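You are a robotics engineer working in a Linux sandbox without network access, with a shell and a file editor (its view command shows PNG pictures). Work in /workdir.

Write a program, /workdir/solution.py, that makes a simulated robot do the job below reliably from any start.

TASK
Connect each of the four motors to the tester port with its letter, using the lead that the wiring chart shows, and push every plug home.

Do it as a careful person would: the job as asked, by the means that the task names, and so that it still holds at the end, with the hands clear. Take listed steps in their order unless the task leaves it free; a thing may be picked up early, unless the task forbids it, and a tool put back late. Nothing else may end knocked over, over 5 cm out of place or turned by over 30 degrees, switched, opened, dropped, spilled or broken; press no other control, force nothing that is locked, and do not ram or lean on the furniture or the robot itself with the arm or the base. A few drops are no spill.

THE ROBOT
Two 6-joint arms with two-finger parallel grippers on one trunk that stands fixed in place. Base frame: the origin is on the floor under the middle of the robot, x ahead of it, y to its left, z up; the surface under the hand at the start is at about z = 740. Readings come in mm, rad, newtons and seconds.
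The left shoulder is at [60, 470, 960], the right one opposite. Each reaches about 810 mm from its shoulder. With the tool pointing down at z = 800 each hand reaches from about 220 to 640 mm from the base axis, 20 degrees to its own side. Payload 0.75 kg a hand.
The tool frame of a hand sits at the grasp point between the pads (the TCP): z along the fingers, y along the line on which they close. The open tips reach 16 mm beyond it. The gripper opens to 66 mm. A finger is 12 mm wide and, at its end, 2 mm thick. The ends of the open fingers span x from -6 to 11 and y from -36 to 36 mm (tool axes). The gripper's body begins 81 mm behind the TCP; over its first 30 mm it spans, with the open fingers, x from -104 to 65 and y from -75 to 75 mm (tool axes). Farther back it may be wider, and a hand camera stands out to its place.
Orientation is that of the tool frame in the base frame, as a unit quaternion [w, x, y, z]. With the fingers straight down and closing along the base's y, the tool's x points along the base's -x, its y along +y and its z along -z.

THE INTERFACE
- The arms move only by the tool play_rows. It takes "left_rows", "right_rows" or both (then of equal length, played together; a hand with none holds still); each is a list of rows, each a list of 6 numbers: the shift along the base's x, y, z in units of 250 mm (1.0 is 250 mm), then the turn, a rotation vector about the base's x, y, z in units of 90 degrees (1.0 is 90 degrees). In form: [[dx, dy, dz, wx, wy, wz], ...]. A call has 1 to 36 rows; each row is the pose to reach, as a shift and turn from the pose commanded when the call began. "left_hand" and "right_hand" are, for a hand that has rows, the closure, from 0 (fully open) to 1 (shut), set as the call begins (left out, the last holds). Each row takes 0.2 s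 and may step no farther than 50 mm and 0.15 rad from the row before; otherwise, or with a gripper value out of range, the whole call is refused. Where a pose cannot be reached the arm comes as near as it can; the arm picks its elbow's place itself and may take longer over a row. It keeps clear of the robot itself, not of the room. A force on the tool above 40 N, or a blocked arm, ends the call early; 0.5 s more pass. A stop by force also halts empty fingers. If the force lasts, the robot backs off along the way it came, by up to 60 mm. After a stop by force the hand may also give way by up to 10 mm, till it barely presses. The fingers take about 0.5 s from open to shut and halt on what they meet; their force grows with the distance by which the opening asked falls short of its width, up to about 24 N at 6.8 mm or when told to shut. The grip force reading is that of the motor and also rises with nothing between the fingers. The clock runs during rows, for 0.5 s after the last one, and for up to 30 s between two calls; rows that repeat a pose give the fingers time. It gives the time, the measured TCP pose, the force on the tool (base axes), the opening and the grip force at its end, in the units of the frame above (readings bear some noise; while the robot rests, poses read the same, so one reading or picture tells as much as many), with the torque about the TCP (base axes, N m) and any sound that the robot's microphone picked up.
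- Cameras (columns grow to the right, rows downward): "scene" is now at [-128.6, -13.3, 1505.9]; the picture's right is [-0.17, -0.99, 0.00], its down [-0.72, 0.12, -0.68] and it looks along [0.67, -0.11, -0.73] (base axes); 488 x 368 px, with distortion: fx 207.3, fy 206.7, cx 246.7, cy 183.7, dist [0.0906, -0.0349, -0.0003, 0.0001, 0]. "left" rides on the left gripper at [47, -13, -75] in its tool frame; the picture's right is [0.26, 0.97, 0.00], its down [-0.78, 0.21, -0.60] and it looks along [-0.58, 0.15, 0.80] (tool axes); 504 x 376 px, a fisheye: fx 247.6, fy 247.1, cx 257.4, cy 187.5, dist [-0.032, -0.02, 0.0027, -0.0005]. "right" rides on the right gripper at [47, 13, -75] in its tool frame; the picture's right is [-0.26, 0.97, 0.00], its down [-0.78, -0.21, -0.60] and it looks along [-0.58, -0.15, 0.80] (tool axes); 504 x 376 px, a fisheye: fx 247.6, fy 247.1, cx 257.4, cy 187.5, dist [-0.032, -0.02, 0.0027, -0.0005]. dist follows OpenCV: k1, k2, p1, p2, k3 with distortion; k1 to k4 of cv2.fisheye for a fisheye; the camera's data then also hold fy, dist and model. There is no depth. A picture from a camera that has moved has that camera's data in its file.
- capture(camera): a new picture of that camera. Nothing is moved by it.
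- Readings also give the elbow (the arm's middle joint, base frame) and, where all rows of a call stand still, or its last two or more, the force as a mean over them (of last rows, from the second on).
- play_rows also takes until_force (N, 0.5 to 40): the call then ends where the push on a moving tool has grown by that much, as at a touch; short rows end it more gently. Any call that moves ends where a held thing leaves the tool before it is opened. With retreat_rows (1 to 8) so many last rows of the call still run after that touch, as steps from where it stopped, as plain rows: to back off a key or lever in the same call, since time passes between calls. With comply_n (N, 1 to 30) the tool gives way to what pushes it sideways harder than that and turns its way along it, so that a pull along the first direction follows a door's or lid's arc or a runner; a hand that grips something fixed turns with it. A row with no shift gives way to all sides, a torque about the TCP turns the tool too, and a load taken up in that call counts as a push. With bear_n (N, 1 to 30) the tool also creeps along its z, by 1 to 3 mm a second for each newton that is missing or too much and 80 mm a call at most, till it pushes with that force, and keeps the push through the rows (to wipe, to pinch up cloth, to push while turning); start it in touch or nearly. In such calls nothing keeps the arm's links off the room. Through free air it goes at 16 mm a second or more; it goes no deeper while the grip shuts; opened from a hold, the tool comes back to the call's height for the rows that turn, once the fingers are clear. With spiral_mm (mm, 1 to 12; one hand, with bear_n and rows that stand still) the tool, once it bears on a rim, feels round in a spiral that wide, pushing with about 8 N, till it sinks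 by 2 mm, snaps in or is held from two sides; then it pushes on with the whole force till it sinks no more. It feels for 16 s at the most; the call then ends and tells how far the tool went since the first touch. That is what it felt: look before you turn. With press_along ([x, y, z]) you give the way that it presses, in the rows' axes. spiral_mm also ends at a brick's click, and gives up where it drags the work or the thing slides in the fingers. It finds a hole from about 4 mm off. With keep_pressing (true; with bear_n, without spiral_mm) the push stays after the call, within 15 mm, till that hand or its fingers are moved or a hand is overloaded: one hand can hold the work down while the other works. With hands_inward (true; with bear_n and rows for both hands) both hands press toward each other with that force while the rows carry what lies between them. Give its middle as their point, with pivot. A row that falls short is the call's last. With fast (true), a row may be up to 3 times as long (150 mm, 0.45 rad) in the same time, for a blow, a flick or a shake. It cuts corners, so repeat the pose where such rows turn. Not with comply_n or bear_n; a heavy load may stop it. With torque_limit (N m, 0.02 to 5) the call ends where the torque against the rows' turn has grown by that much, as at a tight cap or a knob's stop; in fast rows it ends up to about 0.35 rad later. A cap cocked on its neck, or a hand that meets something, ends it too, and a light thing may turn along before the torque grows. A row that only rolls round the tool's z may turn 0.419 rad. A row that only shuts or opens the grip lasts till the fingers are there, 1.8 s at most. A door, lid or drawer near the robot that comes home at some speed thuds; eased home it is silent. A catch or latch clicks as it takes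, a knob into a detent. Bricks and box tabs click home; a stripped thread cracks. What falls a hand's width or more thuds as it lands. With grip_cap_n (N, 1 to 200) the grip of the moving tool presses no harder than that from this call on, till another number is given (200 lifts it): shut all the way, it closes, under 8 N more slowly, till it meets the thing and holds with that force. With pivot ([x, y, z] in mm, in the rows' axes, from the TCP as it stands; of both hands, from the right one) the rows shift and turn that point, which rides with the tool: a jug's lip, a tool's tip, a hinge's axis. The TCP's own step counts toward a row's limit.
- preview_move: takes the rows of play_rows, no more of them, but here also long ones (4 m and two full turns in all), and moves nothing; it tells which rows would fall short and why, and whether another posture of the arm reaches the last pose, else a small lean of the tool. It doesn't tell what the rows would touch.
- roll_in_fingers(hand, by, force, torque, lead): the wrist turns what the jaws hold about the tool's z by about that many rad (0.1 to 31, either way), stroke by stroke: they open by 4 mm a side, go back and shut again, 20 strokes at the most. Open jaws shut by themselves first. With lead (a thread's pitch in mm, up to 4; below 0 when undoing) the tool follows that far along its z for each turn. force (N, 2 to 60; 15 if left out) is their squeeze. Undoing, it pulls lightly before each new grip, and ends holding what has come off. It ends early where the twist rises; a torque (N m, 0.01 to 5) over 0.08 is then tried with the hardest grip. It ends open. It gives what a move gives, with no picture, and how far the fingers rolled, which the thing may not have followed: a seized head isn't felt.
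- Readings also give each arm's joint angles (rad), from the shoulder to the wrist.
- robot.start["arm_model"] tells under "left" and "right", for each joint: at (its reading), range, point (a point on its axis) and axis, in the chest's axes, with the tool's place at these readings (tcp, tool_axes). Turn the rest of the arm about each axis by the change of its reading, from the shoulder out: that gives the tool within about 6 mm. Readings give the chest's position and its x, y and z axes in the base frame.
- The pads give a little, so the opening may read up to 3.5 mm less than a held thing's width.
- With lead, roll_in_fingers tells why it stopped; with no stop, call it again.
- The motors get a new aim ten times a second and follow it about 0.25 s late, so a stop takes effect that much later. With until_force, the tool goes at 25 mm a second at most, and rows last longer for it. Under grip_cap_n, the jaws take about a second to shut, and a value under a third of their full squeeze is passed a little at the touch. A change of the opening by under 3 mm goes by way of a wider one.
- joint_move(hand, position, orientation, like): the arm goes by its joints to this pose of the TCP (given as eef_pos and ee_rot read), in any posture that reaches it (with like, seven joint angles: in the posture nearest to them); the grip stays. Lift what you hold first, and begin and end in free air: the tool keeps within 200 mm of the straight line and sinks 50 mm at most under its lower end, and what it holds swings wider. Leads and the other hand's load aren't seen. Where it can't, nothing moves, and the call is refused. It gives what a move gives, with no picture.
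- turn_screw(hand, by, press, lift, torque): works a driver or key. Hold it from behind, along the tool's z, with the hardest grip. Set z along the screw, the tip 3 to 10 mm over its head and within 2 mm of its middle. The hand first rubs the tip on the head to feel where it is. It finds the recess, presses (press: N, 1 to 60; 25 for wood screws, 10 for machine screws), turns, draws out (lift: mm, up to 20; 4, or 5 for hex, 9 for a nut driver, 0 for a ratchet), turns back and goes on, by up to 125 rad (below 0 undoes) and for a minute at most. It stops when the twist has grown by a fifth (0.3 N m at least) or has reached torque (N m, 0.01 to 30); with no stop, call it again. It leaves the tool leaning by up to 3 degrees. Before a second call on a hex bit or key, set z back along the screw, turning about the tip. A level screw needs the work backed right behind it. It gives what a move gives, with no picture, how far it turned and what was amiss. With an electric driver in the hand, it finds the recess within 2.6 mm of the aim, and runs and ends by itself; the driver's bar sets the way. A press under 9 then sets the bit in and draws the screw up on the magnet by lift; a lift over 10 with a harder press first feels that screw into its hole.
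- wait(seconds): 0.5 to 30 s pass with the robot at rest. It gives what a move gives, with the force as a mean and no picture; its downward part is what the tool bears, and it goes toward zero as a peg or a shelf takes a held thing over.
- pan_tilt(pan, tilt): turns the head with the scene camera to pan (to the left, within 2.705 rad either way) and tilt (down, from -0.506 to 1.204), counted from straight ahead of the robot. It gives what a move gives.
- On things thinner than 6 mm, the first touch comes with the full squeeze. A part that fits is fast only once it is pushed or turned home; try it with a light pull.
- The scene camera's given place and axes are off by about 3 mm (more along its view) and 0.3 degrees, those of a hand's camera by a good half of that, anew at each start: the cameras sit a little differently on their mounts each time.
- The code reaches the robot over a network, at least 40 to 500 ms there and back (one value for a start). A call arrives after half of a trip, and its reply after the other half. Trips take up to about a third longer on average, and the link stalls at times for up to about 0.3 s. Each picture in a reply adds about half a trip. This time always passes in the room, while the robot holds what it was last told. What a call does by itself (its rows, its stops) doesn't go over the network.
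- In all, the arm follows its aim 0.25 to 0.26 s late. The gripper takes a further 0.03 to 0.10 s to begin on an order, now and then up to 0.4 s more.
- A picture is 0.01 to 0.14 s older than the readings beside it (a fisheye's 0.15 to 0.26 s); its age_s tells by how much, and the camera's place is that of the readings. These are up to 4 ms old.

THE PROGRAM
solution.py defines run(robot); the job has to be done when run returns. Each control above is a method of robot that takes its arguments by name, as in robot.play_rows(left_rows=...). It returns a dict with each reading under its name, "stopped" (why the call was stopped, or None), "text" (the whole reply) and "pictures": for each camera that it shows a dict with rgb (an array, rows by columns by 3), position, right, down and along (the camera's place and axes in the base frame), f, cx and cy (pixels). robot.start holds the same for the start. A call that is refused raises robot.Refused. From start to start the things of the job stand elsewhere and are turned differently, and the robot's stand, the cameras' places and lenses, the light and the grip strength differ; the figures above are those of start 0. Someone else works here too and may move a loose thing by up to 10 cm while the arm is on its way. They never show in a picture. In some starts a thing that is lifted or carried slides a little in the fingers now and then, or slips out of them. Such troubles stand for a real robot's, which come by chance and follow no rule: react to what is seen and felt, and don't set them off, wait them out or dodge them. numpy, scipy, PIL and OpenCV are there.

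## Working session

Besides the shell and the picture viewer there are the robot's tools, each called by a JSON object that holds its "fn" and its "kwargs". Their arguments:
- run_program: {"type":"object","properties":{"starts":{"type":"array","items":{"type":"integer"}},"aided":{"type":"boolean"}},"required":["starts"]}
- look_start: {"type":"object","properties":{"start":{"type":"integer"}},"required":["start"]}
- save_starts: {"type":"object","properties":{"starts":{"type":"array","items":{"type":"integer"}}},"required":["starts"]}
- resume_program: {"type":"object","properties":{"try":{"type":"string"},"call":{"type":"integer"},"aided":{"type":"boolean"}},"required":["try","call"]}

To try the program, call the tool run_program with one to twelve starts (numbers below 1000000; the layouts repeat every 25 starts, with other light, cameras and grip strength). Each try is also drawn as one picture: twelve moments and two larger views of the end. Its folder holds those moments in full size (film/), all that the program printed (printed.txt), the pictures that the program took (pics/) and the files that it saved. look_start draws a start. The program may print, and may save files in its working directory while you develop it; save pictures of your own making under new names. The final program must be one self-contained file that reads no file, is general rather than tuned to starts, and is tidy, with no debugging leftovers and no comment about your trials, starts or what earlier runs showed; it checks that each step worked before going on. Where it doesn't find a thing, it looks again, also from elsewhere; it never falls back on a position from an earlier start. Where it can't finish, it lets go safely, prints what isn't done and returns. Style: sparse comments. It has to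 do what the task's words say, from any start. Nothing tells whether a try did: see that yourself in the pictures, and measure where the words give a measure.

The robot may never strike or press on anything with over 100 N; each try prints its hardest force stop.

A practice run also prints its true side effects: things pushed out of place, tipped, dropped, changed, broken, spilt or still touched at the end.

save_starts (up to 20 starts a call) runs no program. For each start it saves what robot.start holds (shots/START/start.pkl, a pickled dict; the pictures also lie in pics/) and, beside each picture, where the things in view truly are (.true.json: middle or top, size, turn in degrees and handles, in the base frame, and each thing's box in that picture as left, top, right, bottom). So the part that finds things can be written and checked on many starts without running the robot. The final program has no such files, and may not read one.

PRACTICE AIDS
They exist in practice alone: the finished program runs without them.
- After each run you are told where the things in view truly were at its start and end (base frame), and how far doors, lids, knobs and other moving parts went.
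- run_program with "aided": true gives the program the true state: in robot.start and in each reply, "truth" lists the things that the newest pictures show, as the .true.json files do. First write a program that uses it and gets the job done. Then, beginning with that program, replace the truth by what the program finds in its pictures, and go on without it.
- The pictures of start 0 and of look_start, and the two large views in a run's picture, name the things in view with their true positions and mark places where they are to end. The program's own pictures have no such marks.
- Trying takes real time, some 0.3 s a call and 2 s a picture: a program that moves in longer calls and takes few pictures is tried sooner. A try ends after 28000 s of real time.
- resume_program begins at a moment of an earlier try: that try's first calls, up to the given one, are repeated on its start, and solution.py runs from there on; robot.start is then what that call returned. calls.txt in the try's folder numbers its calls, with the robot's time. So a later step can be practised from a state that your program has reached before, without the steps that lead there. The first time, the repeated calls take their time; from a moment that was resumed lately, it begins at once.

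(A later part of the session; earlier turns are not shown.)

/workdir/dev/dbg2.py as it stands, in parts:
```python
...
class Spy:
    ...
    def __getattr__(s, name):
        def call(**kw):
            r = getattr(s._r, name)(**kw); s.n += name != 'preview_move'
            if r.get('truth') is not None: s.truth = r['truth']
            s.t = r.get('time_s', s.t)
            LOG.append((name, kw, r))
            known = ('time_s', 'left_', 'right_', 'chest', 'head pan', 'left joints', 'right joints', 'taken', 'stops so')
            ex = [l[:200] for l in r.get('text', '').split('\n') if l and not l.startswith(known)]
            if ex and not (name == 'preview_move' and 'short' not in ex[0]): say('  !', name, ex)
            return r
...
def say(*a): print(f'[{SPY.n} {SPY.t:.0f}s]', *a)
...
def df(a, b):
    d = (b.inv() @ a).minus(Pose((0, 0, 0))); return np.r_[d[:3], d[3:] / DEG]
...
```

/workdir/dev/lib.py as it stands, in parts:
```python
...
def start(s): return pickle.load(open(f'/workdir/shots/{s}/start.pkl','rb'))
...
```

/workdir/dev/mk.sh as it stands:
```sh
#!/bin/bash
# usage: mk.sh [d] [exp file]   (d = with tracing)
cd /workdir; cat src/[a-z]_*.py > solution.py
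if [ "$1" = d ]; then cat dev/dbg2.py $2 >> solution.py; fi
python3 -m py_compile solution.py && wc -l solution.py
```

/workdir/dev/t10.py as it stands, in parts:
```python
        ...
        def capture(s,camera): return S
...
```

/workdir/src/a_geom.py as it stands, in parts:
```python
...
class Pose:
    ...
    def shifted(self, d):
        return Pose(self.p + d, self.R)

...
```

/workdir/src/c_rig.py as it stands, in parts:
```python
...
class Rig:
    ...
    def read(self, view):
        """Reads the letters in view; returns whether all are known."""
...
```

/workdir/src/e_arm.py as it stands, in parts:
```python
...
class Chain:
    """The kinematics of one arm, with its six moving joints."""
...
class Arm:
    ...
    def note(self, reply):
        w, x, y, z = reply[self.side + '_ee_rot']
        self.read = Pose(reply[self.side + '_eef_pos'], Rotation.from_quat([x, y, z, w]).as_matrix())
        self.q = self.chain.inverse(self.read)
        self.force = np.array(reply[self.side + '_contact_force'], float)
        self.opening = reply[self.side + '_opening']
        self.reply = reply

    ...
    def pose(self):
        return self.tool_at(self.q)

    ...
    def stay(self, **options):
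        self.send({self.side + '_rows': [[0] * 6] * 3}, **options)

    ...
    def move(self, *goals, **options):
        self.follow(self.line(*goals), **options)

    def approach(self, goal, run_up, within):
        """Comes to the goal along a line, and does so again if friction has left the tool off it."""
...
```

{"fn": "run_program", "kwargs": {"starts": [12,2], "aided": true}}

```text
start 12: the program ran to its end; ended at 172 s after 81 calls; force stops 0; side effects: none; picture: runs/015_start12/film.png
truly, at the start (base frame, mm): blue motor lead middle [279.0, -7.0, 743.0]; blue motor plug middle [270.0, 184.0, 746.0], turned 5.0 degrees; blue motor plug middle [261.0, -196.0, 746.0], turned 166.0 degrees; red motor lead middle [312.0, -94.0, 743.0]; red motor plug middle [316.0, 98.0, 746.0], turned -1.0 degrees; red motor plug middle [308.0, -285.0, 746.0], turned 179.0 degrees; yellow motor lead middle [398.0, -100.0, 743.0]; yellow motor plug middle [377.0, 89.0, 746.0], turned -1.0 degrees; yellow motor plug middle [417.0, -289.0, 746.0], turned 179.0 degrees; green motor lead middle [412.0, -45.0, 744.0]; green motor plug middle [425.0, 139.0, 746.0], turned 15.0 degrees; green motor plug middle [337.0, -220.0, 746.0], turned 152.0 degrees; towel tray middle [440.0, 405.0, 752.0], turned -90.0 degrees
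truly, at the end (base frame, mm): blue motor lead middle [279.0, -7.0, 743.0]; blue motor plug middle [270.0, 184.0, 746.0], turned 5.0 degrees; blue motor plug middle [261.0, -196.0, 746.0], turned 166.0 degrees; red motor lead middle [312.0, -94.0, 743.0]; red motor plug middle [316.0, 98.0, 746.0], turned -1.0 degrees; red motor plug middle [308.0, -285.0, 746.0], turned 179.0 degrees; yellow motor lead middle [393.0, -75.0, 752.0]; yellow motor plug middle [379.0, 106.0, 746.0], turned -5.0 degrees; yellow motor plug middle [505.0, -188.0, 779.0], turned -90.0 degrees; green motor lead middle [339.0, 79.0, 748.0]; green motor plug middle [444.0, 218.0, 746.0], turned -61.0 degrees; green motor plug middle [343.0, -100.0, 746.0], turned -163.0 degrees; towel tray middle [440.0, 405.0, 752.0], turned -90.0 degrees; fan bridge middle [305.0, -520.0, 750.0], turned -87.0 degrees; control board middle [455.0, -485.0, 750.0], turned -93.0 degrees
 -1.1  0.2  0.2 -0.2]
[49 104s]   fix right 7 [-0.5 -1.   0.4 -0.2  0.1 -0. ]
[49 104s]   bench red [(0.97, [304, -280, 746, -90], 0), (0.94, [314, 104, 746, 90], 0)] [(316, 98, 746, 89, 90), (308, -285, 746, -91, 90)]
[49 104s]   bench yellow [(0.94, [378, 112, 746, 82], 0)] [(379, 106, 746, 85, 90), (505, -188, 779, 0, 92)]
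[49 104s]   bench green [(0.93, [329, -216, 746, -105], 0), (0.89, [432, 154, 746, 82], 0)] [(432, 149, 746, 83, 90), (334, -221, 746, -103, 90)]
[49 104s]   bench blue [(0.96, [270, 190, 746, 94], 0), (0.92, [257, -190, 746, -105], 0)] [(270, 184, 746, 95, 90), (261, -196, 746, -104, 90)]
[49 104s] STEP green  [432, 154, 746, 82] left (28, 0, 0) motor Y None
[51 126s]   fix left 0 [0. 0. 0. 0. 0. 0.]
[51 126s]   tips True [-0.4 -1.2 -0. ]
[51 126s]   fit 78 [ 1.2  0.8 -1.3  0.3  0.4  1.8] at [429.8 158.2 744.7] [(432, 149, 746, 83, 90), (334, -221, 746, -103, 90)]
[53 130s]   approach 1 [ 0.  -0.5 -0.2] F [-6.   6.9  4.2]
[54 131s]   stay {'opening': 0} opening 15.9 moved [ 0.5 -0.3 -0. ]
[57 137s]   fix left 4 [ 0.1  0.1 -1.9 -0.   0.2  0.5]
[57 137s]   fit 62 [-1.   0.6  0.8  1.7  0.4  2.5] at [464.7 154.9 800.7] [(465, 150, 801, 2, 91), (342, -158, 746, -90, 90)]
[59 138s]   fix left 3 [-0.5 -0.   0.   0.   0.  -0. ]
[59 138s]   fit 66 [ 0.5 -0.  -0.2 -0.3 -1.  -0.4] at [488.6 152.1 778.1] [(490, 148, 779, -1, 92), (341, -154, 746, -90, 90)]
[61 141s]   approach 1 [ 1.  -0.8 -0.4] F [-3.6  3.8  1.1]
[62 158s]   ! play_rows ['the left tool went since the first touch: [2.8, 0.4, 3.5]']
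[62 158s]   stay {'bear_n': 15, 'spiral_mm': 4} opening 15.9 moved [3.8 0.3 1.5]
green lead: the left hand fell short of its goal
while backing out: the left hand fell short of its goal
while backing out: the left hand fell short of its goal
while backing out: the left hand fell short of its goal
stopping: the left hand fell short of its goal
Traceback (most recent call last):
  File "solution.py", line 1463, in run
    _run(SPY)
    ~~~~^^^^^
  File "solution.py", line 1397, in run
    job.park(arm)
    ~~~~~~~~^^^^^
  File "solution.py", line 1225, in park
    self.travel(arm, goal, OPEN)
    ~~~~~~~~~~~^^^^^^^^^^^^^^^^^
  File "solution.py", line 1217, in travel
    arm.follow(path, 22 if self.held else 36, opening)
    ~~~~~~~~~~^^^^^^^^^^^^^^^^^^^^^^^^^^^^^^^^^^^^^^^^
  File "solution.py", line 836, in follow
    raise Mishap(f'the {self.side} hand fell short of its goal')
solmod.Mishap: the left hand fell short of its goal

[68 172s] END cpu 37

start 2: the program ran to its end; ended at 209 s after 83 calls; force stops 0; side effects: none; picture: runs/015_start2/film.png
truly, at the start (base frame, mm): blue motor lead middle [262.0, 82.0, 743.0]; blue motor plug middle [242.0, 273.0, 746.0], turned 6.0 degrees; blue motor plug middle [282.0, -109.0, 746.0], turned -174.0 degrees; red motor lead middle [319.0, 52.0, 743.0]; red motor plug middle [280.0, 240.0, 746.0], turned 12.0 degrees; red motor plug middle [358.0, -136.0, 746.0], turned -168.0 degrees; yellow motor lead middle [411.0, -79.0, 743.0]; yellow motor plug middle [383.0, 111.0, 746.0], turned 8.0 degrees; yellow motor plug middle [439.0, -269.0, 746.0], turned -172.0 degrees; green motor lead middle [450.0, -19.0, 743.0]; green motor plug middle [452.0, 172.0, 746.0], turned 0.0 degrees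; green motor plug middle [449.0, -212.0, 746.0], turned 180.0 degrees
truly, at the end (base frame, mm): blue motor lead middle [262.0, 82.0, 743.0]; blue motor plug middle [242.0, 273.0, 746.0], turned 6.0 degrees; blue motor plug middle [282.0, -109.0, 746.0], turned -174.0 degrees; red motor lead middle [316.0, 51.0, 743.0]; red motor plug middle [280.0, 240.0, 746.0], turned 12.0 degrees; red motor plug middle [358.0, -137.0, 746.0], turned -166.0 degrees; yellow motor lead middle [360.0, -48.0, 743.0]; yellow motor plug middle [339.0, 141.0, 746.0], turned 3.0 degrees; yellow motor plug middle [432.0, -219.0, 746.0], turned -137.0 degrees; green motor lead middle [378.0, 264.0, 753.0]; green motor plug middle [505.0, 250.0, 779.0], turned -90.0 degrees; green motor plug middle [379.0, 147.0, 746.0], turned -157.0 degrees; fan bridge middle [305.0, -420.0, 750.0], turned -87.0 degrees; control board middle [455.0, -385.0, 750.0], turned -93.0 degrees; towel tray middle [440.0, 505.0, 752.0], turned -90.0 degrees
-0.3]
[60 143s]   fix right 8 [ 0.1 -0.1 -0.1  0.   0.  -0. ]
[60 143s]   bench red [(0.96, [275, 242, 746, 105], 0), (0.94, [354, -136, 746, -75], 0)] [(280, 240, 746, 102, 90), (358, -136, 746, -78, 90)]
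[60 143s]   bench yellow [(0.96, [435, -270, 746, -79], 0), (0.92, [379, 114, 746, 98], 0)] [(383, 111, 746, 98, 90), (439, -269, 746, -82, 90)]
[60 143s]   bench green [(0.94, [381, 146, 746, -71], 0)] [(505, 250, 779, 0, 90), (386, 144, 746, -69, 89)]
[60 143s]   bench blue [(0.94, [238, 274, 746, 98], 0), (0.94, [278, -109, 746, -82], 0)] [(242, 273, 746, 96, 90), (282, -109, 746, -84, 90)]
[60 143s] STEP yellow  [435, -270, 746, -79] right (35, 0, 0) motor E None
[62 163s]   fix right 0 [0. 0. 0. 0. 0. 0.]
[62 163s]   tips False [-0.1  0.1 -0.5]
[62 163s]   fit 78 [-4.5 -0.2  3.1  1.8  0.9 -3. ] at [ 435.  -266.8  749.1] [(383, 111, 746, 98, 90), (439, -269, 746, -82, 90)]
[64 166s]   approach 1 [1.5 0.1 0.2] F [-3.9 -3.5  2.4]
[65 168s]   stay {'opening': 0} opening 16.2 moved [-0.2  0.6 -0.4]
[68 174s]   fix right 6 [-1.8 -0.8 -3.5 -0.1  0.4 -0.2]
[68 174s]   fit 64 [-0.1 -1.2  0.7  0.3 -1.6 -2.6] at [457.9 -88.7 800.3] [(336, 199, 746, 88, 90), (463, -89, 801, -2, 92)]
[70 175s]   fix right 5 [-0.2 -0.   0.7 -0.  -0.1  0.1]
[70 175s]   fit 61 [ 0.1  0.2  0.1  1.  -0.6  1.2] at [483.9 -85.8 778. ] [(336, 199, 746, 87, 90), (489, -86, 778, 1, 90)]
[72 178s]   approach 1 [-0.6  0.6  0.6] F [-3.6 -5.2  2.2]
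[73 195s]   ! play_rows ['the right tool went since the first touch: [2.9, -4.8, -0.2]']
[73 195s]   stay {'bear_n': 15, 'spiral_mm': 4} opening 15.8 moved [ 4.  -2.7 -2. ]
yellow lead: the right hand fell short of its goal
while backing out: the right hand fell short of its goal
while backing out: the right hand fell short of its goal
while backing out: the right hand fell short of its goal
stopping: the right hand fell short of its goal
Traceback (most recent call last):
  File "solution.py", line 1463, in run
    _run(SPY)
    ~~~~^^^^^
  File "solution.py", line 1397, in run
    job.park(arm)
    ~~~~~~~~^^^^^
  File "solution.py", line 1225, in park
    self.travel(arm, goal, OPEN)
    ~~~~~~~~~~~^^^^^^^^^^^^^^^^^
  File "solution.py", line 1217, in travel
    arm.follow(path, 22 if self.held else 36, opening)
    ~~~~~~~~~~^^^^^^^^^^^^^^^^^^^^^^^^^^^^^^^^^^^^^^^^
  File "solution.py", line 836, in follow
    raise Mishap(f'the {self.side} hand fell short of its goal')
solmod.Mishap: the right hand fell short of its goal

[79 209s] END cpu 49
```

```bash
cd /workdir && cut -c1-230 runs/015_start12/printed.txt | head -70; cut -c1-230 runs/015_start2/printed.txt | head -48; cat runs/015_start12/calls.txt | cut -c1-160 | tail -40
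```

```text
[6 12s] rig [538, -56, 740, 0]
[8 17s]   fix left 0 [0. 0. 0. 0. 0. 0.]
[10 19s]   fix left 0 [0. 0. 0. 0. 0. 0.]
[12 22s]   fix left 5 [ 3.3 16.5 -5.1 -0.4  2.1  5.2]
[14 24s]   fix left 7 [ 0.8 -2.5  1.5 -0.4 -0.   0.2]
[16 26s]   fix left 6 [-1.2  1.2  1.7 -0.2  0.1  0.1]
[19 35s]   fix right 10 [-9.3 18.   6.1  1.  -2.   2.9]
[19 35s]   fix right 14 [-0.1 -0.1 -0.2  0.  -0.1  0. ]
[21 37s]   fix right 8 [-3.7  2.9  0.5  0.6  0.4 -0.3]
[21 37s]   fix right 8 [-0.2  0.3  0.1 -0.   0.  -0.1]
[23 40s]   fix right 11 [ 1.9 -3.6 -2.4 -0.6 -0.2  0.1]
[23 40s]   fix right 11 [-0.1 -0.  -0.1  0.  -0.   0. ]
chart: red lead for X, yellow lead for E, green lead for Y, blue lead for Z
[28 53s]   fix left 7 [ 1.8  0.6  0.1  0.1 -0.4  0.2]
[29 53s]   fix right 7 [ 0.7 -0.5 -0.  -0.1 -0.1 -0.1]
[29 53s]   bench red [(0.96, [304, -282, 746, -90], 0), (0.94, [314, 106, 746, 90], 0)] [(316, 98, 746, 89, 90), (308, -285, 746, -91, 90)]
[29 53s]   bench yellow [(0.94, [413, -286, 746, -90], 0), (0.93, [375, 96, 746, 90], 0)] [(377, 89, 746, 89, 90), (417, -289, 746, -91, 90)]
[29 53s]   bench green [(0.93, [332, -215, 746, -120], 0), (0.9, [424, 144, 746, 105], 0)] [(425, 139, 746, 105, 90), (337, -220, 746, -118, 90)]
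[29 53s]   bench blue [(0.95, [267, 191, 746, 98], 0), (0.91, [257, -192, 746, -101], 0)] [(270, 184, 746, 95, 90), (261, -196, 746, -104, 90)]
[29 53s]   ! preview_move ['left hand would fall short: row 15, 16, 17 (row 15: joint 6 at its end (1 is at the shoulder); short by 4.0 mm and 0.873 rad; another posture of the arm reaches the last pose)']
[29 53s]   ! preview_move ['left hand would fall short: row 15, 16, 17 (row 15: joint 6 at its end (1 is at the shoulder); short by 4.0 mm and 0.873 rad; another posture of the arm reaches the last pose)']
[29 53s]   ! preview_move ['left hand would fall short: row 15, 16 (row 15: joint 6 at its end (1 is at the shoulder); short by 4.0 mm and 0.768 rad; another posture of the arm reaches the last pose)']
[29 53s]   ! preview_move ['left hand would fall short: row 15, 16 (row 15: joint 6 at its end (1 is at the shoulder); short by 4.0 mm and 0.768 rad; another posture of the arm reaches the last pose)']
[29 53s]   ! preview_move ['left hand would fall short: row 15, 16, 17 (row 15: joint 6 at its end (1 is at the shoulder); short by 4.0 mm and 0.873 rad; another posture of the arm reaches the last pose)']
[29 53s]   ! preview_move ['left hand would fall short: row 15, 16, 17 (row 15: joint 6 at its end (1 is at the shoulder); short by 4.0 mm and 0.873 rad; another posture of the arm reaches the last pose)']
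[29 53s]   ! preview_move ['right hand would fall short: row 16, 17 (row 16: joint 6 at its end (1 is at the shoulder); short by 3.0 mm and 0.855 rad; another posture of the arm reaches the last pose)']
[29 53s]   ! preview_move ['right hand would fall short: row 15, 16 (row 15: joint 6 at its end (1 is at the shoulder); short by 4.0 mm and 0.89 rad; another posture of the arm reaches the last pose)']
[29 53s]   ! preview_move ['right hand would fall short: row 16, 17 (row 16: joint 6 at its end (1 is at the shoulder); short by 3.0 mm and 0.838 rad; another posture of the arm reaches the last pose)']
[29 53s]   ! preview_move ['right hand would fall short: row 15, 16 (row 15: joint 6 at its end (1 is at the shoulder); short by 3.0 mm and 0.942 rad; another posture of the arm reaches the last pose)']
[29 53s]   ! preview_move ['right hand would fall short: row 15, 16 (row 15: joint 6 at its end (1 is at the shoulder); short by 4.0 mm and 0.995 rad; another posture of the arm reaches the last pose)']
[29 53s] STEP yellow  [413, -286, 746, -90] right (35, 8, 0) motor E None
[31 77s]   fix right 3 [-0.3 -0.8 -0.8 -0.   0.  -0.2]
[31 77s]   tips True [-1.7  0.7 -1. ]
[31 77s]   fit 78 [-1.8 -0.4  1.1 -0.2  1.3 -1.3] at [ 412.7 -283.   747.1] [(377, 89, 746, 89, 90), (417, -289, 746, -91, 90)]
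[33 80s]   approach 1 [-0.4  0.2 -0.1] F [-3.  -2.4  2.6]
[34 81s]   stay {'opening': 0} opening 16.3 moved [ 0.4  0.8 -0.8]
[37 86s]   fix right 5 [-1.2 -0.7 -0.   0.2  0.2 -0.3]
[37 86s]   fit 58 [ 3.  -0.2  0.8 -0.3 -1.2 -1.5] at [ 459.8 -184.8  802.9] [(377, 102, 746, 101, 90), (464, -188, 803, -1, 92)]
[39 88s]   fix right 5 [-0.4  0.  -0.  -0.1 -0.   0.2]
[39 88s]   fit 61 [ 0.6 -0.2 -0.3  0.5 -0.4 -0.1] at [ 484.  -183.9  777.6] [(379, 106, 746, 91, 90), (488, -187, 778, 0, 91)]
[41 90s]   approach 1 [-0.4 -0.  -0. ] F [-3.5 -4.3  1.8]
[42 96s]   ! play_rows ['the right tool went since the first touch: [7.6, -1.1, 0.6]', 'heard: snap', 'stopped in row 3 (right hand): it sank and bears again, or is held from two sides; the commanded pose is now the measured one']
[42 96s]   stay {'bear_n': 15, 'spiral_mm': 4} opening 15.9 moved [10.5 -0.   0.2]
[43 97s]   stay {'opening': 26} opening 25.9 moved [-0.1  0.4  0. ]
[46 99s]   fix right 8 [ 1.   0.5 -0.3  0.1 -0.1  0. ]
yellow lead: home in motor E
[48 104s]   fix left 7 [-0.8 -0.1 -1.1  0.2  0.2 -0.2]
[49 104s]   fix right 7 [-0.5 -1.   0.4 -0.2  0.1 -0. ]
[49 104s]   bench red [(0.97, [304, -280, 746, -90], 0), (0.94, [314, 104, 746, 90], 0)] [(316, 98, 746, 89, 90), (308, -285, 746, -91, 90)]
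[49 104s]   bench yellow [(0.94, [378, 112, 746, 82], 0)] [(379, 106, 746, 85, 90), (505, -188, 779, 0, 92)]
[49 104s]   bench green [(0.93, [329, -216, 746, -105], 0), (0.89, [432, 154, 746, 82], 0)] [(432, 149, 746, 83, 90), (334, -221, 746, -103, 90)]
[49 104s]   bench blue [(0.96, [270, 190, 746, 94], 0), (0.92, [257, -190, 746, -105], 0)] [(270, 184, 746, 95, 90), (261, -196, 746, -104, 90)]
[49 104s] STEP green  [432, 154, 746, 82] left (28, 0, 0) motor Y None
[51 126s]   fix left 0 [0. 0. 0. 0. 0. 0.]
[51 126s]   tips True [-0.4 -1.2 -0. ]
[51 126s]   fit 78 [ 1.2  0.8 -1.3  0.3  0.4  1.8] at [429.8 158.2 744.7] [(432, 149, 746, 83, 90), (334, -221, 746, -103, 90)]
[53 130s]   approach 1 [ 0.  -0.5 -0.2] F [-6.   6.9  4.2]
[54 131s]   stay {'opening': 0} opening 15.9 moved [ 0.5 -0.3 -0. ]
[57 137s]   fix left 4 [ 0.1  0.1 -1.9 -0.   0.2  0.5]
[57 137s]   fit 62 [-1.   0.6  0.8  1.7  0.4  2.5] at [464.7 154.9 800.7] [(465, 150, 801, 2, 91), (342, -158, 746, -90, 90)]
[59 138s]   fix left 3 [-0.5 -0.   0.   0.   0.  -0. ]
[59 138s]   fit 66 [ 0.5 -0.  -0.2 -0.3 -1.  -0.4] at [488.6 152.1 778.1] [(490, 148, 779, -1, 92), (341, -154, 746, -90, 90)]
[61 141s]   approach 1 [ 1.  -0.8 -0.4] F [-3.6  3.8  1.1]
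[62 158s]   ! play_rows ['the left tool went since the first touch: [2.8, 0.4, 3.5]']
[62 158s]   stay {'bear_n': 15, 'spiral_mm': 4} opening 15.9 moved [3.8 0.3 1.5]
green lead: the left hand fell short of its goal
while backing out: the left hand fell short of its goal
while backing out: the left hand fell short of its goal
while backing out: the left hand fell short of its goal
stopping: the left hand fell short of its goal
[6 12s] rig [536, 41, 740, 0]
[8 18s]   fix left 5 [ 6.   6.5 -5.1  3.6 -0.5 -0.7]
[10 20s]   fix left 8 [ 2.8  0.1  1.7 -0.3 -0.3  0.1]
[12 23s]   fix left 9 [-0.8 -0.2 -1.4  0.3  0.1 -0.2]
[12 23s]   fix left 13 [ 0.   0.   0.1 -0.   0.  -0. ]
[15 33s]   fix right 11 [-7.1 -7.3 -2.3  3.2  3.7 -4. ]
[15 33s]   fix right 11 [ 0.1 -0.   0.1  0.   0.1  0. ]
[17 36s]   fix right 6 [-3.3 -0.7 -0.5 -0.1  0.4  0.1]
[17 36s]   fix right 7 [ 0.   0.5 -0.1 -0.1 -0.  -0.2]
[19 39s]   fix right 13 [ 1.4 -0.5 -0.5 -0.1 -0.1  0.1]
[19 39s]   fix right 13 [ 0. -0. -0.  0. -0.  0.]
chart: red lead for X, yellow lead for E, green lead for Y, blue lead for Z
[24 52s]   fix left 8 [-0.4 -0.8 -1.4  0.   0.2  0.1]
[25 52s]   fix right 8 [-0.4  1.1  2.2  0.5 -0.1  0.2]
[25 52s]   bench red [(0.95, [275, 242, 746, 105], 0), (0.95, [354, -136, 746, -79], 0)] [(280, 240, 746, 102, 90), (358, -136, 746, -78, 90)]
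[25 52s]   bench yellow [(0.95, [435, -268, 746, -79], 0), (0.93, [379, 112, 746, 97], 0)] [(383, 111, 746, 98, 90), (439, -269, 746, -82, 90)]
[25 52s]   bench green [(0.95, [446, -212, 746, -90], 0), (0.89, [448, 174, 746, 90], 0)] [(452, 172, 746, 90, 90), (449, -212, 746, -90, 90)]
[25 52s]   bench blue [(0.94, [237, 274, 746, 98], 0), (0.93, [278, -108, 746, -82], 0)] [(242, 273, 746, 96, 90), (282, -109, 746, -84, 90)]
[25 52s]   ! preview_move ['left hand would fall short: row 15, 16 (row 15: joint 6 at its end (1 is at the shoulder); short by 4.0 mm and 0.82 rad; another posture of the arm reaches the last pose)']
[25 52s] STEP green  [448, 174, 746, 90] left (35, -8, 0) motor Y None
[27 74s]   fix left 2 [-2.7 -0.3  2.7  0.  -0.3  0.2]
[27 74s]   tips True [-2.9  1.4  3.6]
[27 74s]   fit 79 [-0.6  0.1  0.3 -0.   1.1 -0.7] at [447.1 172.9 746.3] [(452, 172, 746, 90, 90), (449, -212, 746, -90, 90)]
[29 77s]   approach 1 [ 0.9 -0.8  1.3] F [-3.5  4.2  1.2]
[30 79s]   stay {'opening': 0} opening 16.0 moved [ 0.2 -0.2  0. ]
[33 84s]   fix left 5 [-0.2  1.2 -0.7  0.1  0.1  0.2]
[33 84s]   fit 69 [-0.1  0.1 -1.6  1.9 -0.2  0.7] at [458.3 253.  800.2] [(462, 251, 800, 0, 91), (422, -67, 746, -78, 89)]
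[35 86s]   fix left 2 [-0.3 -0.1 -0.1 -0.   0.   0. ]
[35 86s]   fit 71 [ 0.  -0.1 -0.  -0.5 -0.2 -0.5] at [484.4 250.4 779.2] [(489, 249, 780, 0, 91), (422, -66, 746, -77, 90)]
[39 91s]   approach 2 [-0.6  0.1 -0.3] F [-3.9  3.1  2.4]
[40 95s]   ! play_rows ['the left tool went since the first touch: [7.4, 0.5, 0.5]', 'heard: snap', 'stopped in row 3 (left hand): it sank and bears again, or is held from two sides; the commanded pose is now the measured one']
[40 95s]   stay {'bear_n': 15, 'spiral_mm': 4} opening 15.8 moved [10.7 -0.6  0.4]
[41 97s]   stay {'opening': 26} opening 25.9 moved [ 0.8 -0.6  0.4]
[44 99s]   fix left 7 [ 0.7 -0.3  0.1 -0.  -0.1 -0.1]
green lead: home in motor Y
[46 105s]   fix left 7 [ 0.4  0.8  0.3  0.2 -0.2  0.4]
[47 105s]   fix right 8 [-0.  -0.1  0.2  0.1 -0.  -0. ]
[47 105s]   bench red [(0.97, [275, 240, 746, 105], 0), (0.95, [354, -136, 746, -75], 0)] [(280, 240, 746, 102, 90), (358, -136, 746, -78, 90)]
[47 105s]   bench yellow [(0.95, [435, -270, 746, -79], 0), (0.92, [379, 114, 746, 97], 36)] [(383, 111, 746, 98, 90), (439, -269, 746, -82, 90)]
[47 105s]   bench green [(0.91, [416, -65, 746, -79], 54)] [(505, 250, 779, 0, 90), (421, -64, 746, -76, 90)]
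[47 105s]   bench blue [(0.94, [238, 274, 746, 97], 0), (0.94, [278, -109, 746, -82], 0)] [(242, 273, 746, 96, 90), (282, -109, 746, -84, 90)]
[47 105s] STEP green  [416, -65, 746, -79] left (30, 0, 0) None [390, 180, 746, -140]
[49 125s]   fix left 3 [-0.7  0.8 -1.5  0.2  0.2  0. ]
[49 125s]   fit 68 [-1.5 -0.2  1.5  0.1  0.5 -1.2] at [415.8 -62.  747.5] [(505, 250, 779, 0, 90), (421, -64, 746, -76, 90)]
[51 128s]   approach 1 [-0.5 -0.4  0.3] F [ 0.6 -0.9  2.3]
[52 130s]   stay {'opening': 0} opening 16.0 moved [-0.2  0.1 -0.3]
[56 138s]   stay {'opening': 26} opening 25.9 moved [ 0.2 -0.5 -0.2]
[59 143s]   fix left 7 [-0.3 -0.7  0.4 -0.2 -0.  -0.3]
42 76.9 s play_rows
43 77.0 s capture
44 78.4 s play_rows
45 79.6 s play_rows
46 81.0 s play_rows
47 82.4 s play_rows
48 86.1 s play_rows
49 86.1 s capture
50 87.7 s play_rows
51 87.8 s capture
52 88.8 s play_rows
53 89.8 s play_rows
54 95.5 s play_rows
55 96.9 s play_rows
56 97.7 s joint_move
57 99.1 s play_rows
58 99.2 s capture
59 104.4 s play_rows
60 104.5 s capture
61 104.7 s capture
62 119.8 s preview_move
63 126.5 s play_rows
64 126.6 s capture
65 128.7 s play_rows
66 129.8 s play_rows
67 131.2 s play_rows
68 132.7 s play_rows
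69 136.9 s play_rows
70 137.0 s capture
71 138.5 s play_rows
72 138.6 s capture
73 139.6 s play_rows
74 140.6 s play_rows
75 158.0 s play_rows
76 159.9 s play_rows
77 162.1 s play_rows
78 163.9 s play_rows
79 165.5 s play_rows
80 170.8 s play_rows
81 172.4 s play_rows
```

```bash
cd /workdir && sed -i "s/s.n += name != 'preview_move'/s.n += 1/" dev/dbg2.py && cat > dev/x1.py <<'EOF'
def _run(robot):
    side = 'left' if robot.start['left_opening'] < 20 else 'right'
    col = 'green' if side == 'left' else 'yellow'
    A = Arm(robot, side); p0 = A.read
    def show(tag):
        robot.capture(camera=side); say(tag, A.read.p - p0.p, df(A.read, p0)[3:], A.force, A.opening, [(t['centre'], t['yaw'], t['tilt']) for t in robot.truth if t['name'] == col + ' motor plug'])
    show('start')
    for n in (6, 10, 15):
        A.stay(bear_n=n, press_along=[1, 0, 0]); show(f'bear {n}')
    A.stay(bear_n=15, spiral_mm=2, press_along=[1, 0, 0]); show('spiral')
    A.stay(bear_n=22, press_along=[1, 0, 0]); show('bear 22')
EOF
dev/mk.sh d dev/x1.py; grep -n "" runs/015_start2/calls.txt | sed -n 70,82p
```

```text
1479 solution.py
70:70 169.3 s play_rows
71:71 173.6 s play_rows
72:72 173.8 s capture
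73:73 175.4 s play_rows
74:74 175.6 s capture
75:75 176.6 s play_rows
76:76 177.7 s play_rows
77:77 195.2 s play_rows
78:78 197.1 s play_rows
79:79 199.0 s play_rows
80:80 200.6 s play_rows
81:81 202.1 s play_rows
82:82 207.9 s play_rows
```

{"fn": "resume_program", "kwargs": {"try": "015_start12", "call": 74, "aided": true}}

```text
start 12: the program ran to its end; ended at 141 s after 0 calls; force stops 0; side effects: wr green plug motor is still touched; picture: runs/016_start12/film.png
truly, at the start (base frame, mm): blue motor lead middle [279.0, -7.0, 743.0]; blue motor plug middle [270.0, 184.0, 746.0], turned 5.0 degrees; blue motor plug middle [261.0, -196.0, 746.0], turned 166.0 degrees; red motor lead middle [312.0, -94.0, 743.0]; red motor plug middle [316.0, 98.0, 746.0], turned -1.0 degrees; red motor plug middle [308.0, -285.0, 746.0], turned 179.0 degrees; yellow motor lead middle [398.0, -100.0, 743.0]; yellow motor plug middle [377.0, 89.0, 746.0], turned -1.0 degrees; yellow motor plug middle [417.0, -289.0, 746.0], turned 179.0 degrees; green motor lead middle [412.0, -45.0, 744.0]; green motor plug middle [425.0, 139.0, 746.0], turned 15.0 degrees; green motor plug middle [337.0, -220.0, 746.0], turned 152.0 degrees; towel tray middle [440.0, 405.0, 752.0], turned -90.0 degrees
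truly, at the end (base frame, mm): blue motor lead middle [279.0, -7.0, 743.0]; blue motor plug middle [270.0, 184.0, 746.0], turned 5.0 degrees; blue motor plug middle [261.0, -196.0, 746.0], turned 166.0 degrees; red motor lead middle [312.0, -94.0, 743.0]; red motor plug middle [316.0, 98.0, 746.0], turned -1.0 degrees; red motor plug middle [308.0, -285.0, 746.0], turned 179.0 degrees; yellow motor lead middle [393.0, -75.0, 752.0]; yellow motor plug middle [379.0, 106.0, 746.0], turned -5.0 degrees; yellow motor plug middle [505.0, -188.0, 779.0], turned -90.0 degrees; green motor lead middle [379.0, 30.0, 753.0]; green motor plug middle [497.0, 148.0, 779.0], turned -90.0 degrees; green motor plug middle [341.0, -152.0, 746.0], turned 179.0 degrees; towel tray middle [440.0, 405.0, 752.0], turned -90.0 degrees; wiring chart middle [730.0, -120.0, 873.0], turned -84.0 degrees; fan bridge middle [305.0, -520.0, 750.0], turned -87.0 degrees; control board middle [455.0, -485.0, 750.0], turned -93.0 degrees
Traceback (most recent call last):
  File "solution.py", line 1463, in run
    _run(SPY)
    ~~~~^^^^^
  File "solution.py", line 1472, in _run
    A = Arm(robot, side); p0 = A.read
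  File "solution.py", line 687, in __init__
    self.mount = self.read.inv() @ View(robot.start['pictures'][side]).read
                                        ~~~~~~~~~~~~~~~~~~~~~~~^^^^^^
KeyError: 'left'

[0 0s] END cpu 0
```

```bash
cd /workdir && python3 - <<'EOF'
p='/workdir/dev/x1.py'; s=open(p).read()
s=s.replace("A = Arm(robot, side);","A = Arm.__new__(Arm); A.robot, A.side = robot, side; A.chain = Chain(pickle.load(open('/workdir/shots/0/start.pkl', 'rb')), side); A.note(robot.start);")
open(p,'w').write(s)
EOF
dev/mk.sh d dev/x1.py
```

```text
1479 solution.py
```

{"fn": "resume_program", "kwargs": {"try": "015_start12", "call": 74, "aided": true}}

```text
start 12: the program ran to its end; ended at 141 s after 1 calls; force stops 0; side effects: wr green plug motor is still touched; picture: runs/017_start12/film.png
truly, at the start (base frame, mm): blue motor lead middle [279.0, -7.0, 743.0]; blue motor plug middle [270.0, 184.0, 746.0], turned 5.0 degrees; blue motor plug middle [261.0, -196.0, 746.0], turned 166.0 degrees; red motor lead middle [312.0, -94.0, 743.0]; red motor plug middle [316.0, 98.0, 746.0], turned -1.0 degrees; red motor plug middle [308.0, -285.0, 746.0], turned 179.0 degrees; yellow motor lead middle [398.0, -100.0, 743.0]; yellow motor plug middle [377.0, 89.0, 746.0], turned -1.0 degrees; yellow motor plug middle [417.0, -289.0, 746.0], turned 179.0 degrees; green motor lead middle [412.0, -45.0, 744.0]; green motor plug middle [425.0, 139.0, 746.0], turned 15.0 degrees; green motor plug middle [337.0, -220.0, 746.0], turned 152.0 degrees; towel tray middle [440.0, 405.0, 752.0], turned -90.0 degrees
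truly, at the end (base frame, mm): blue motor lead middle [279.0, -7.0, 743.0]; blue motor plug middle [270.0, 184.0, 746.0], turned 5.0 degrees; blue motor plug middle [261.0, -196.0, 746.0], turned 166.0 degrees; red motor lead middle [312.0, -94.0, 743.0]; red motor plug middle [316.0, 98.0, 746.0], turned -1.0 degrees; red motor plug middle [308.0, -285.0, 746.0], turned 179.0 degrees; yellow motor lead middle [393.0, -75.0, 752.0]; yellow motor plug middle [379.0, 106.0, 746.0], turned -5.0 degrees; yellow motor plug middle [505.0, -188.0, 779.0], turned -90.0 degrees; green motor lead middle [379.0, 30.0, 753.0]; green motor plug middle [497.0, 148.0, 779.0], turned -90.0 degrees; green motor plug middle [341.0, -152.0, 746.0], turned 179.0 degrees; towel tray middle [440.0, 405.0, 752.0], turned -90.0 degrees; wiring chart middle [730.0, -120.0, 873.0], turned -84.0 degrees; fan bridge middle [305.0, -520.0, 750.0], turned -87.0 degrees; control board middle [455.0, -485.0, 750.0], turned -93.0 degrees
[1 0s] start [0. 0. 0.] [0. 0. 0.] [-4.8  4.   0.8] 15.9 [([497.0, 148.0, 779.0], -90.0, 91), ([341.0, -152.0, 746.0], 179.0, 90)]
Traceback (most recent call last):
  File "solution.py", line 1463, in run
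    _run(SPY)
    ~~~~^^^^^
  File "solution.py", line 1477, in _run
    A.stay(bear_n=n, press_along=[1, 0, 0]); show(f'bear {n}')
    ~~~~~~^^^^^^^^^^^^^^^^^^^^^^^^^^^^^^^^^
  File "solution.py", line 1429, in g
    pre = before(*a, **k) if before else None
          ~~~~~~^^^^^^^^^
  File "solution.py", line 1441, in <lambda>
    wrap(Arm, 'stay', lambda r, pre, arm, **k: say('  stay', {a: b for a, b in k.items() if a != 'press_along'}, 'opening', arm.opening, 'moved', arm.pose.p - pre.p), lambda arm, **k: arm.pose)
                                                                                                                                                                                        ^^^^^^^^
  File "solution.py", line 707, in pose
    return self.tool_at(self.q)
           ~~~~~~~~~~~~^^^^^^^^
  File "solution.py", line 698, in tool_at
    error = self.error if error is None else error
            ^^^^^^^^^^
AttributeError: 'Arm' object has no attribute 'error'

[1 0s] END cpu 0
```

{"fn": "resume_program", "kwargs": {"try": "015_start2", "call": 76, "aided": true}}

```text
start 2: the program ran to its end; ended at 178 s after 1 calls; force stops 0; side effects: wr yellow plug port is still touched; picture: runs/018_start2/film.png
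truly, at the start (base frame, mm): blue motor lead middle [262.0, 82.0, 743.0]; blue motor plug middle [242.0, 273.0, 746.0], turned 6.0 degrees; blue motor plug middle [282.0, -109.0, 746.0], turned -174.0 degrees; red motor lead middle [319.0, 52.0, 743.0]; red motor plug middle [280.0, 240.0, 746.0], turned 12.0 degrees; red motor plug middle [358.0, -136.0, 746.0], turned -168.0 degrees; yellow motor lead middle [411.0, -79.0, 743.0]; yellow motor plug middle [383.0, 111.0, 746.0], turned 8.0 degrees; yellow motor plug middle [439.0, -269.0, 746.0], turned -172.0 degrees; green motor lead middle [450.0, -19.0, 743.0]; green motor plug middle [452.0, 172.0, 746.0], turned 0.0 degrees; green motor plug middle [449.0, -212.0, 746.0], turned 180.0 degrees
truly, at the end (base frame, mm): blue motor lead middle [262.0, 82.0, 743.0]; blue motor plug middle [242.0, 273.0, 746.0], turned 6.0 degrees; blue motor plug middle [282.0, -109.0, 746.0], turned -174.0 degrees; red motor lead middle [317.0, 51.0, 743.0]; red motor plug middle [280.0, 240.0, 746.0], turned 12.0 degrees; red motor plug middle [358.0, -136.0, 746.0], turned -168.0 degrees; yellow motor lead middle [373.0, 21.0, 752.0]; yellow motor plug middle [336.0, 199.0, 746.0], turned -1.0 degrees; yellow motor plug middle [496.0, -86.0, 778.0], turned -90.0 degrees; green motor lead middle [378.0, 266.0, 753.0]; green motor plug middle [505.0, 250.0, 779.0], turned -90.0 degrees; green motor plug middle [383.0, 151.0, 746.0], turned -157.0 degrees; wiring chart middle [747.0, -28.0, 873.0], turned -87.0 degrees; control board middle [455.0, -385.0, 750.0], turned -93.0 degrees; towel tray middle [440.0, 505.0, 752.0], turned -90.0 degrees; fan bridge middle [305.0, -420.0, 750.0], turned -87.0 degrees
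[1 0s] start [0. 0. 0.] [0. 0. 0.] [-4.1 -5.   1.2] 16.2 [([336.0, 199.0, 746.0], -1.0, 90), ([496.0, -87.0, 778.0], -90.0, 89)]
Traceback (most recent call last):
  File "solution.py", line 1463, in run
    _run(SPY)
    ~~~~^^^^^
  File "solution.py", line 1477, in _run
    A.stay(bear_n=n, press_along=[1, 0, 0]); show(f'bear {n}')
    ~~~~~~^^^^^^^^^^^^^^^^^^^^^^^^^^^^^^^^^
  File "solution.py", line 1429, in g
    pre = before(*a, **k) if before else None
          ~~~~~~^^^^^^^^^
  File "solution.py", line 1441, in <lambda>
    wrap(Arm, 'stay', lambda r, pre, arm, **k: say('  stay', {a: b for a, b in k.items() if a != 'press_along'}, 'opening', arm.opening, 'moved', arm.pose.p - pre.p), lambda arm, **k: arm.pose)
                                                                                                                                                                                        ^^^^^^^^
  File "solution.py", line 707, in pose
    return self.tool_at(self.q)
           ~~~~~~~~~~~~^^^^^^^^
  File "solution.py", line 698, in tool_at
    error = self.error if error is None else error
            ^^^^^^^^^^
AttributeError: 'Arm' object has no attribute 'error'

[1 0s] END cpu 0
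```

```bash
cd /workdir && sed -i "s/A.note(robot.start);/A.note(robot.start); A.error = np.zeros(15);/" dev/x1.py; dev/mk.sh d dev/x1.py
```

```text
1479 solution.py
```

{"fn": "resume_program", "kwargs": {"try": "015_start12", "call": 74, "aided": true}}

```text
start 12: the program ran to its end; ended at 163 s after 11 calls; force stops 0; side effects: wr green plug motor is still touched; picture: runs/019_start12/film.png
truly, at the start (base frame, mm): blue motor lead middle [279.0, -7.0, 743.0]; blue motor plug middle [270.0, 184.0, 746.0], turned 5.0 degrees; blue motor plug middle [261.0, -196.0, 746.0], turned 166.0 degrees; red motor lead middle [312.0, -94.0, 743.0]; red motor plug middle [316.0, 98.0, 746.0], turned -1.0 degrees; red motor plug middle [308.0, -285.0, 746.0], turned 179.0 degrees; yellow motor lead middle [398.0, -100.0, 743.0]; yellow motor plug middle [377.0, 89.0, 746.0], turned -1.0 degrees; yellow motor plug middle [417.0, -289.0, 746.0], turned 179.0 degrees; green motor lead middle [412.0, -45.0, 744.0]; green motor plug middle [425.0, 139.0, 746.0], turned 15.0 degrees; green motor plug middle [337.0, -220.0, 746.0], turned 152.0 degrees; towel tray middle [440.0, 405.0, 752.0], turned -90.0 degrees
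truly, at the end (base frame, mm): blue motor lead middle [279.0, -7.0, 743.0]; blue motor plug middle [270.0, 184.0, 746.0], turned 5.0 degrees; blue motor plug middle [261.0, -196.0, 746.0], turned 166.0 degrees; red motor lead middle [312.0, -94.0, 743.0]; red motor plug middle [316.0, 98.0, 746.0], turned -1.0 degrees; red motor plug middle [308.0, -285.0, 746.0], turned 179.0 degrees; yellow motor lead middle [393.0, -75.0, 752.0]; yellow motor plug middle [379.0, 106.0, 746.0], turned -5.0 degrees; yellow motor plug middle [505.0, -188.0, 779.0], turned -90.0 degrees; green motor lead middle [376.0, 30.0, 752.0]; green motor plug middle [497.0, 141.0, 772.0], turned -93.0 degrees; green motor plug middle [341.0, -152.0, 746.0], turned 179.0 degrees; towel tray middle [440.0, 405.0, 752.0], turned -90.0 degrees; wiring chart middle [730.0, -120.0, 873.0], turned -84.0 degrees; fan bridge middle [305.0, -520.0, 750.0], turned -87.0 degrees; control board middle [455.0, -485.0, 750.0], turned -93.0 degrees
[1 0s] start [0. 0. 0.] [0. 0. 0.] [-4.8  4.   0.8] 15.9 [([497.0, 148.0, 779.0], -90.0, 91), ([341.0, -152.0, 746.0], 179.0, 90)]
[2 142s]   stay {'bear_n': 6} opening 15.9 moved [ 1.3 -0.9 -2. ]
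[3 142s] bear 6 [ 1.3 -0.9 -2. ] [-0.3  0.6  0.1] [-13.8   8.7   6. ] 15.9 [([497.0, 147.0, 777.0], -91.0, 90), ([341.0, -152.0, 746.0], 179.0, 90)]
[4 143s]   stay {'bear_n': 10} opening 15.9 moved [-0.1 -1.4 -1.9]
[5 143s] bear 10 [ 1.2 -2.3 -3.9] [-0.3  1.   0.4] [-12.8   6.8   3.9] 15.9 [([497.0, 145.0, 775.0], -91.0, 90), ([341.0, -152.0, 746.0], 179.0, 90)]
[6 145s]   stay {'bear_n': 15} opening 15.9 moved [ 0.3 -4.7 -3.6]
[7 145s] bear 15 [ 1.5 -7.  -7.5] [-0.1  1.6  0.6] [-19.2   9.6   3.6] 15.9 [([497.0, 140.0, 772.0], -91.0, 89), ([341.0, -152.0, 746.0], 179.0, 90)]
[8 162s]   ! play_rows ['the left tool went since the first touch: [1.1, 1.4, -0.2]']
[8 162s]   stay {'bear_n': 15, 'spiral_mm': 2} opening 15.9 moved [ 1.7  2.1 -0.6]
[9 162s] spiral [ 3.2 -4.9 -8.1] [0.7 2.8 1.3] [-15.9   2.3   1.3] 15.9 [([497.0, 141.0, 771.0], -93.0, 90), ([341.0, -152.0, 746.0], 179.0, 90)]
[10 163s]   stay {'bear_n': 22} opening 16.3 moved [ 3.7 -0.4  0.7]
[11 163s] bear 22 [ 6.9 -5.3 -7.4] [-0.2  3.3  2. ] [-29.3  11.5   1.5] 16.3 [([497.0, 141.0, 772.0], -93.0, 90), ([341.0, -152.0, 746.0], 179.0, 90)]
[11 163s] END cpu 0
```

{"fn": "resume_program", "kwargs": {"try": "015_start2", "call": 76, "aided": true}}

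```text
start 2: the program ran to its end; ended at 189 s after 11 calls; force stops 0; side effects: wr yellow plug port is still touched; picture: runs/020_start2/film.png
truly, at the start (base frame, mm): blue motor lead middle [262.0, 82.0, 743.0]; blue motor plug middle [242.0, 273.0, 746.0], turned 6.0 degrees; blue motor plug middle [282.0, -109.0, 746.0], turned -174.0 degrees; red motor lead middle [319.0, 52.0, 743.0]; red motor plug middle [280.0, 240.0, 746.0], turned 12.0 degrees; red motor plug middle [358.0, -136.0, 746.0], turned -168.0 degrees; yellow motor lead middle [411.0, -79.0, 743.0]; yellow motor plug middle [383.0, 111.0, 746.0], turned 8.0 degrees; yellow motor plug middle [439.0, -269.0, 746.0], turned -172.0 degrees; green motor lead middle [450.0, -19.0, 743.0]; green motor plug middle [452.0, 172.0, 746.0], turned 0.0 degrees; green motor plug middle [449.0, -212.0, 746.0], turned 180.0 degrees
truly, at the end (base frame, mm): blue motor lead middle [262.0, 82.0, 743.0]; blue motor plug middle [242.0, 273.0, 746.0], turned 6.0 degrees; blue motor plug middle [282.0, -109.0, 746.0], turned -174.0 degrees; red motor lead middle [317.0, 51.0, 743.0]; red motor plug middle [280.0, 240.0, 746.0], turned 12.0 degrees; red motor plug middle [358.0, -136.0, 746.0], turned -168.0 degrees; yellow motor lead middle [371.0, 25.0, 748.0]; yellow motor plug middle [336.0, 199.0, 746.0], turned -2.0 degrees; yellow motor plug middle [503.0, -68.0, 765.0], turned -88.0 degrees; green motor lead middle [378.0, 266.0, 753.0]; green motor plug middle [505.0, 250.0, 779.0], turned -90.0 degrees; green motor plug middle [383.0, 151.0, 746.0], turned -157.0 degrees; wiring chart middle [747.0, -28.0, 873.0], turned -87.0 degrees; control board middle [455.0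, -385.0, 750.0], turned -93.0 degrees; towel tray middle [440.0, 505.0, 752.0], turned -90.0 degrees; fan bridge middle [305.0, -420.0, 750.0], turned -87.0 degrees
[1 0s] start [0. 0. 0.] [0. 0. 0.] [-4.1 -5.   1.2] 16.2 [([336.0, 199.0, 746.0], -1.0, 90), ([496.0, -87.0, 778.0], -90.0, 89)]
[2 179s]   stay {'bear_n': 6} opening 16.2 moved [ 1.5  2.2 -2. ]
[3 179s] bear 6 [ 1.5  2.2 -2. ] [ 0.2  0.4 -0.1] [-11.8 -11.6   4.1] 16.2 [([336.0, 199.0, 746.0], -2.0, 90), ([497.0, -85.0, 776.0], -90.0, 89)]
[4 181s]   stay {'bear_n': 10} opening 16.2 moved [-0.2  1.7 -1.6]
[5 181s] bear 10 [ 1.3  3.9 -3.6] [ 0.3  0.6 -0.5] [-11.7  -8.7   3.5] 16.2 [([336.0, 199.0, 746.0], -2.0, 90), ([497.0, -83.0, 774.0], -90.0, 89)]
[6 182s]   stay {'bear_n': 15} opening 16.2 moved [ 0.1  6.5 -3.3]
[7 182s] bear 15 [ 1.4 10.4 -6.9] [-0.3  1.1 -0.7] [-17.4 -11.2   4.4] 16.2 [([336.0, 199.0, 746.0], -2.0, 90), ([497.0, -76.0, 771.0], -89.0, 88)]
[8 187s]   ! play_rows ['the right tool went since the first touch: [6.2, -2.0, -2.9]', 'stopped in row 3 (right hand): it sank and bears again, or is held from two sides; the commanded pose is now the measured one']
[8 187s]   stay {'bear_n': 15, 'spiral_mm': 2} opening 16.0 moved [ 6.  -2.3 -3.2]
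[9 187s] spiral [  7.4   8.1 -10.1] [-0.1  2.7 -0.8] [ 0.   0.8 -0.2] 16.0 [([336.0, 199.0, 746.0], -2.0, 90), ([503.0, -78.0, 768.0], -89.0, 87)]
[10 189s]   stay {'bear_n': 22} opening 16.0 moved [ 0.5  8.7 -3.1]
[11 189s] bear 22 [  7.9  16.8 -13.2] [-0.4  3.6 -1.2] [-17.9 -10.6   4. ] 16.0 [([336.0, 199.0, 746.0], -2.0, 90), ([503.0, -68.0, 765.0], -88.0, 86)]
[11 189s] END cpu 0
```

```bash
cd /workdir && python3 - <<'EOF'
p='/workdir/dev/x1.py'; s=open(p).read()
s=s[:s.index('    for n in')]+'''    q0 = A.q; A.commanded = None
    def back():
        A.commanded = None; A.move(A.pose.shifted(-14 * X), pace=8)
        sh = np.zeros(3)
        A.approach(p0, -8 * X, 0.5); show('again')
    for kw in (dict(bear_n=15, spiral_mm=7), dict(bear_n=6, spiral_mm=4), dict(bear_n=6, spiral_mm=7), dict(bear_n=15, spiral_mm=2.5)):
        A.stay(press_along=[1, 0, 0], **kw); show(str(kw))
        back()
'''
open(p,'w').write(s)
EOF
dev/mk.sh d dev/x1.py
```

```text
1483 solution.py
```

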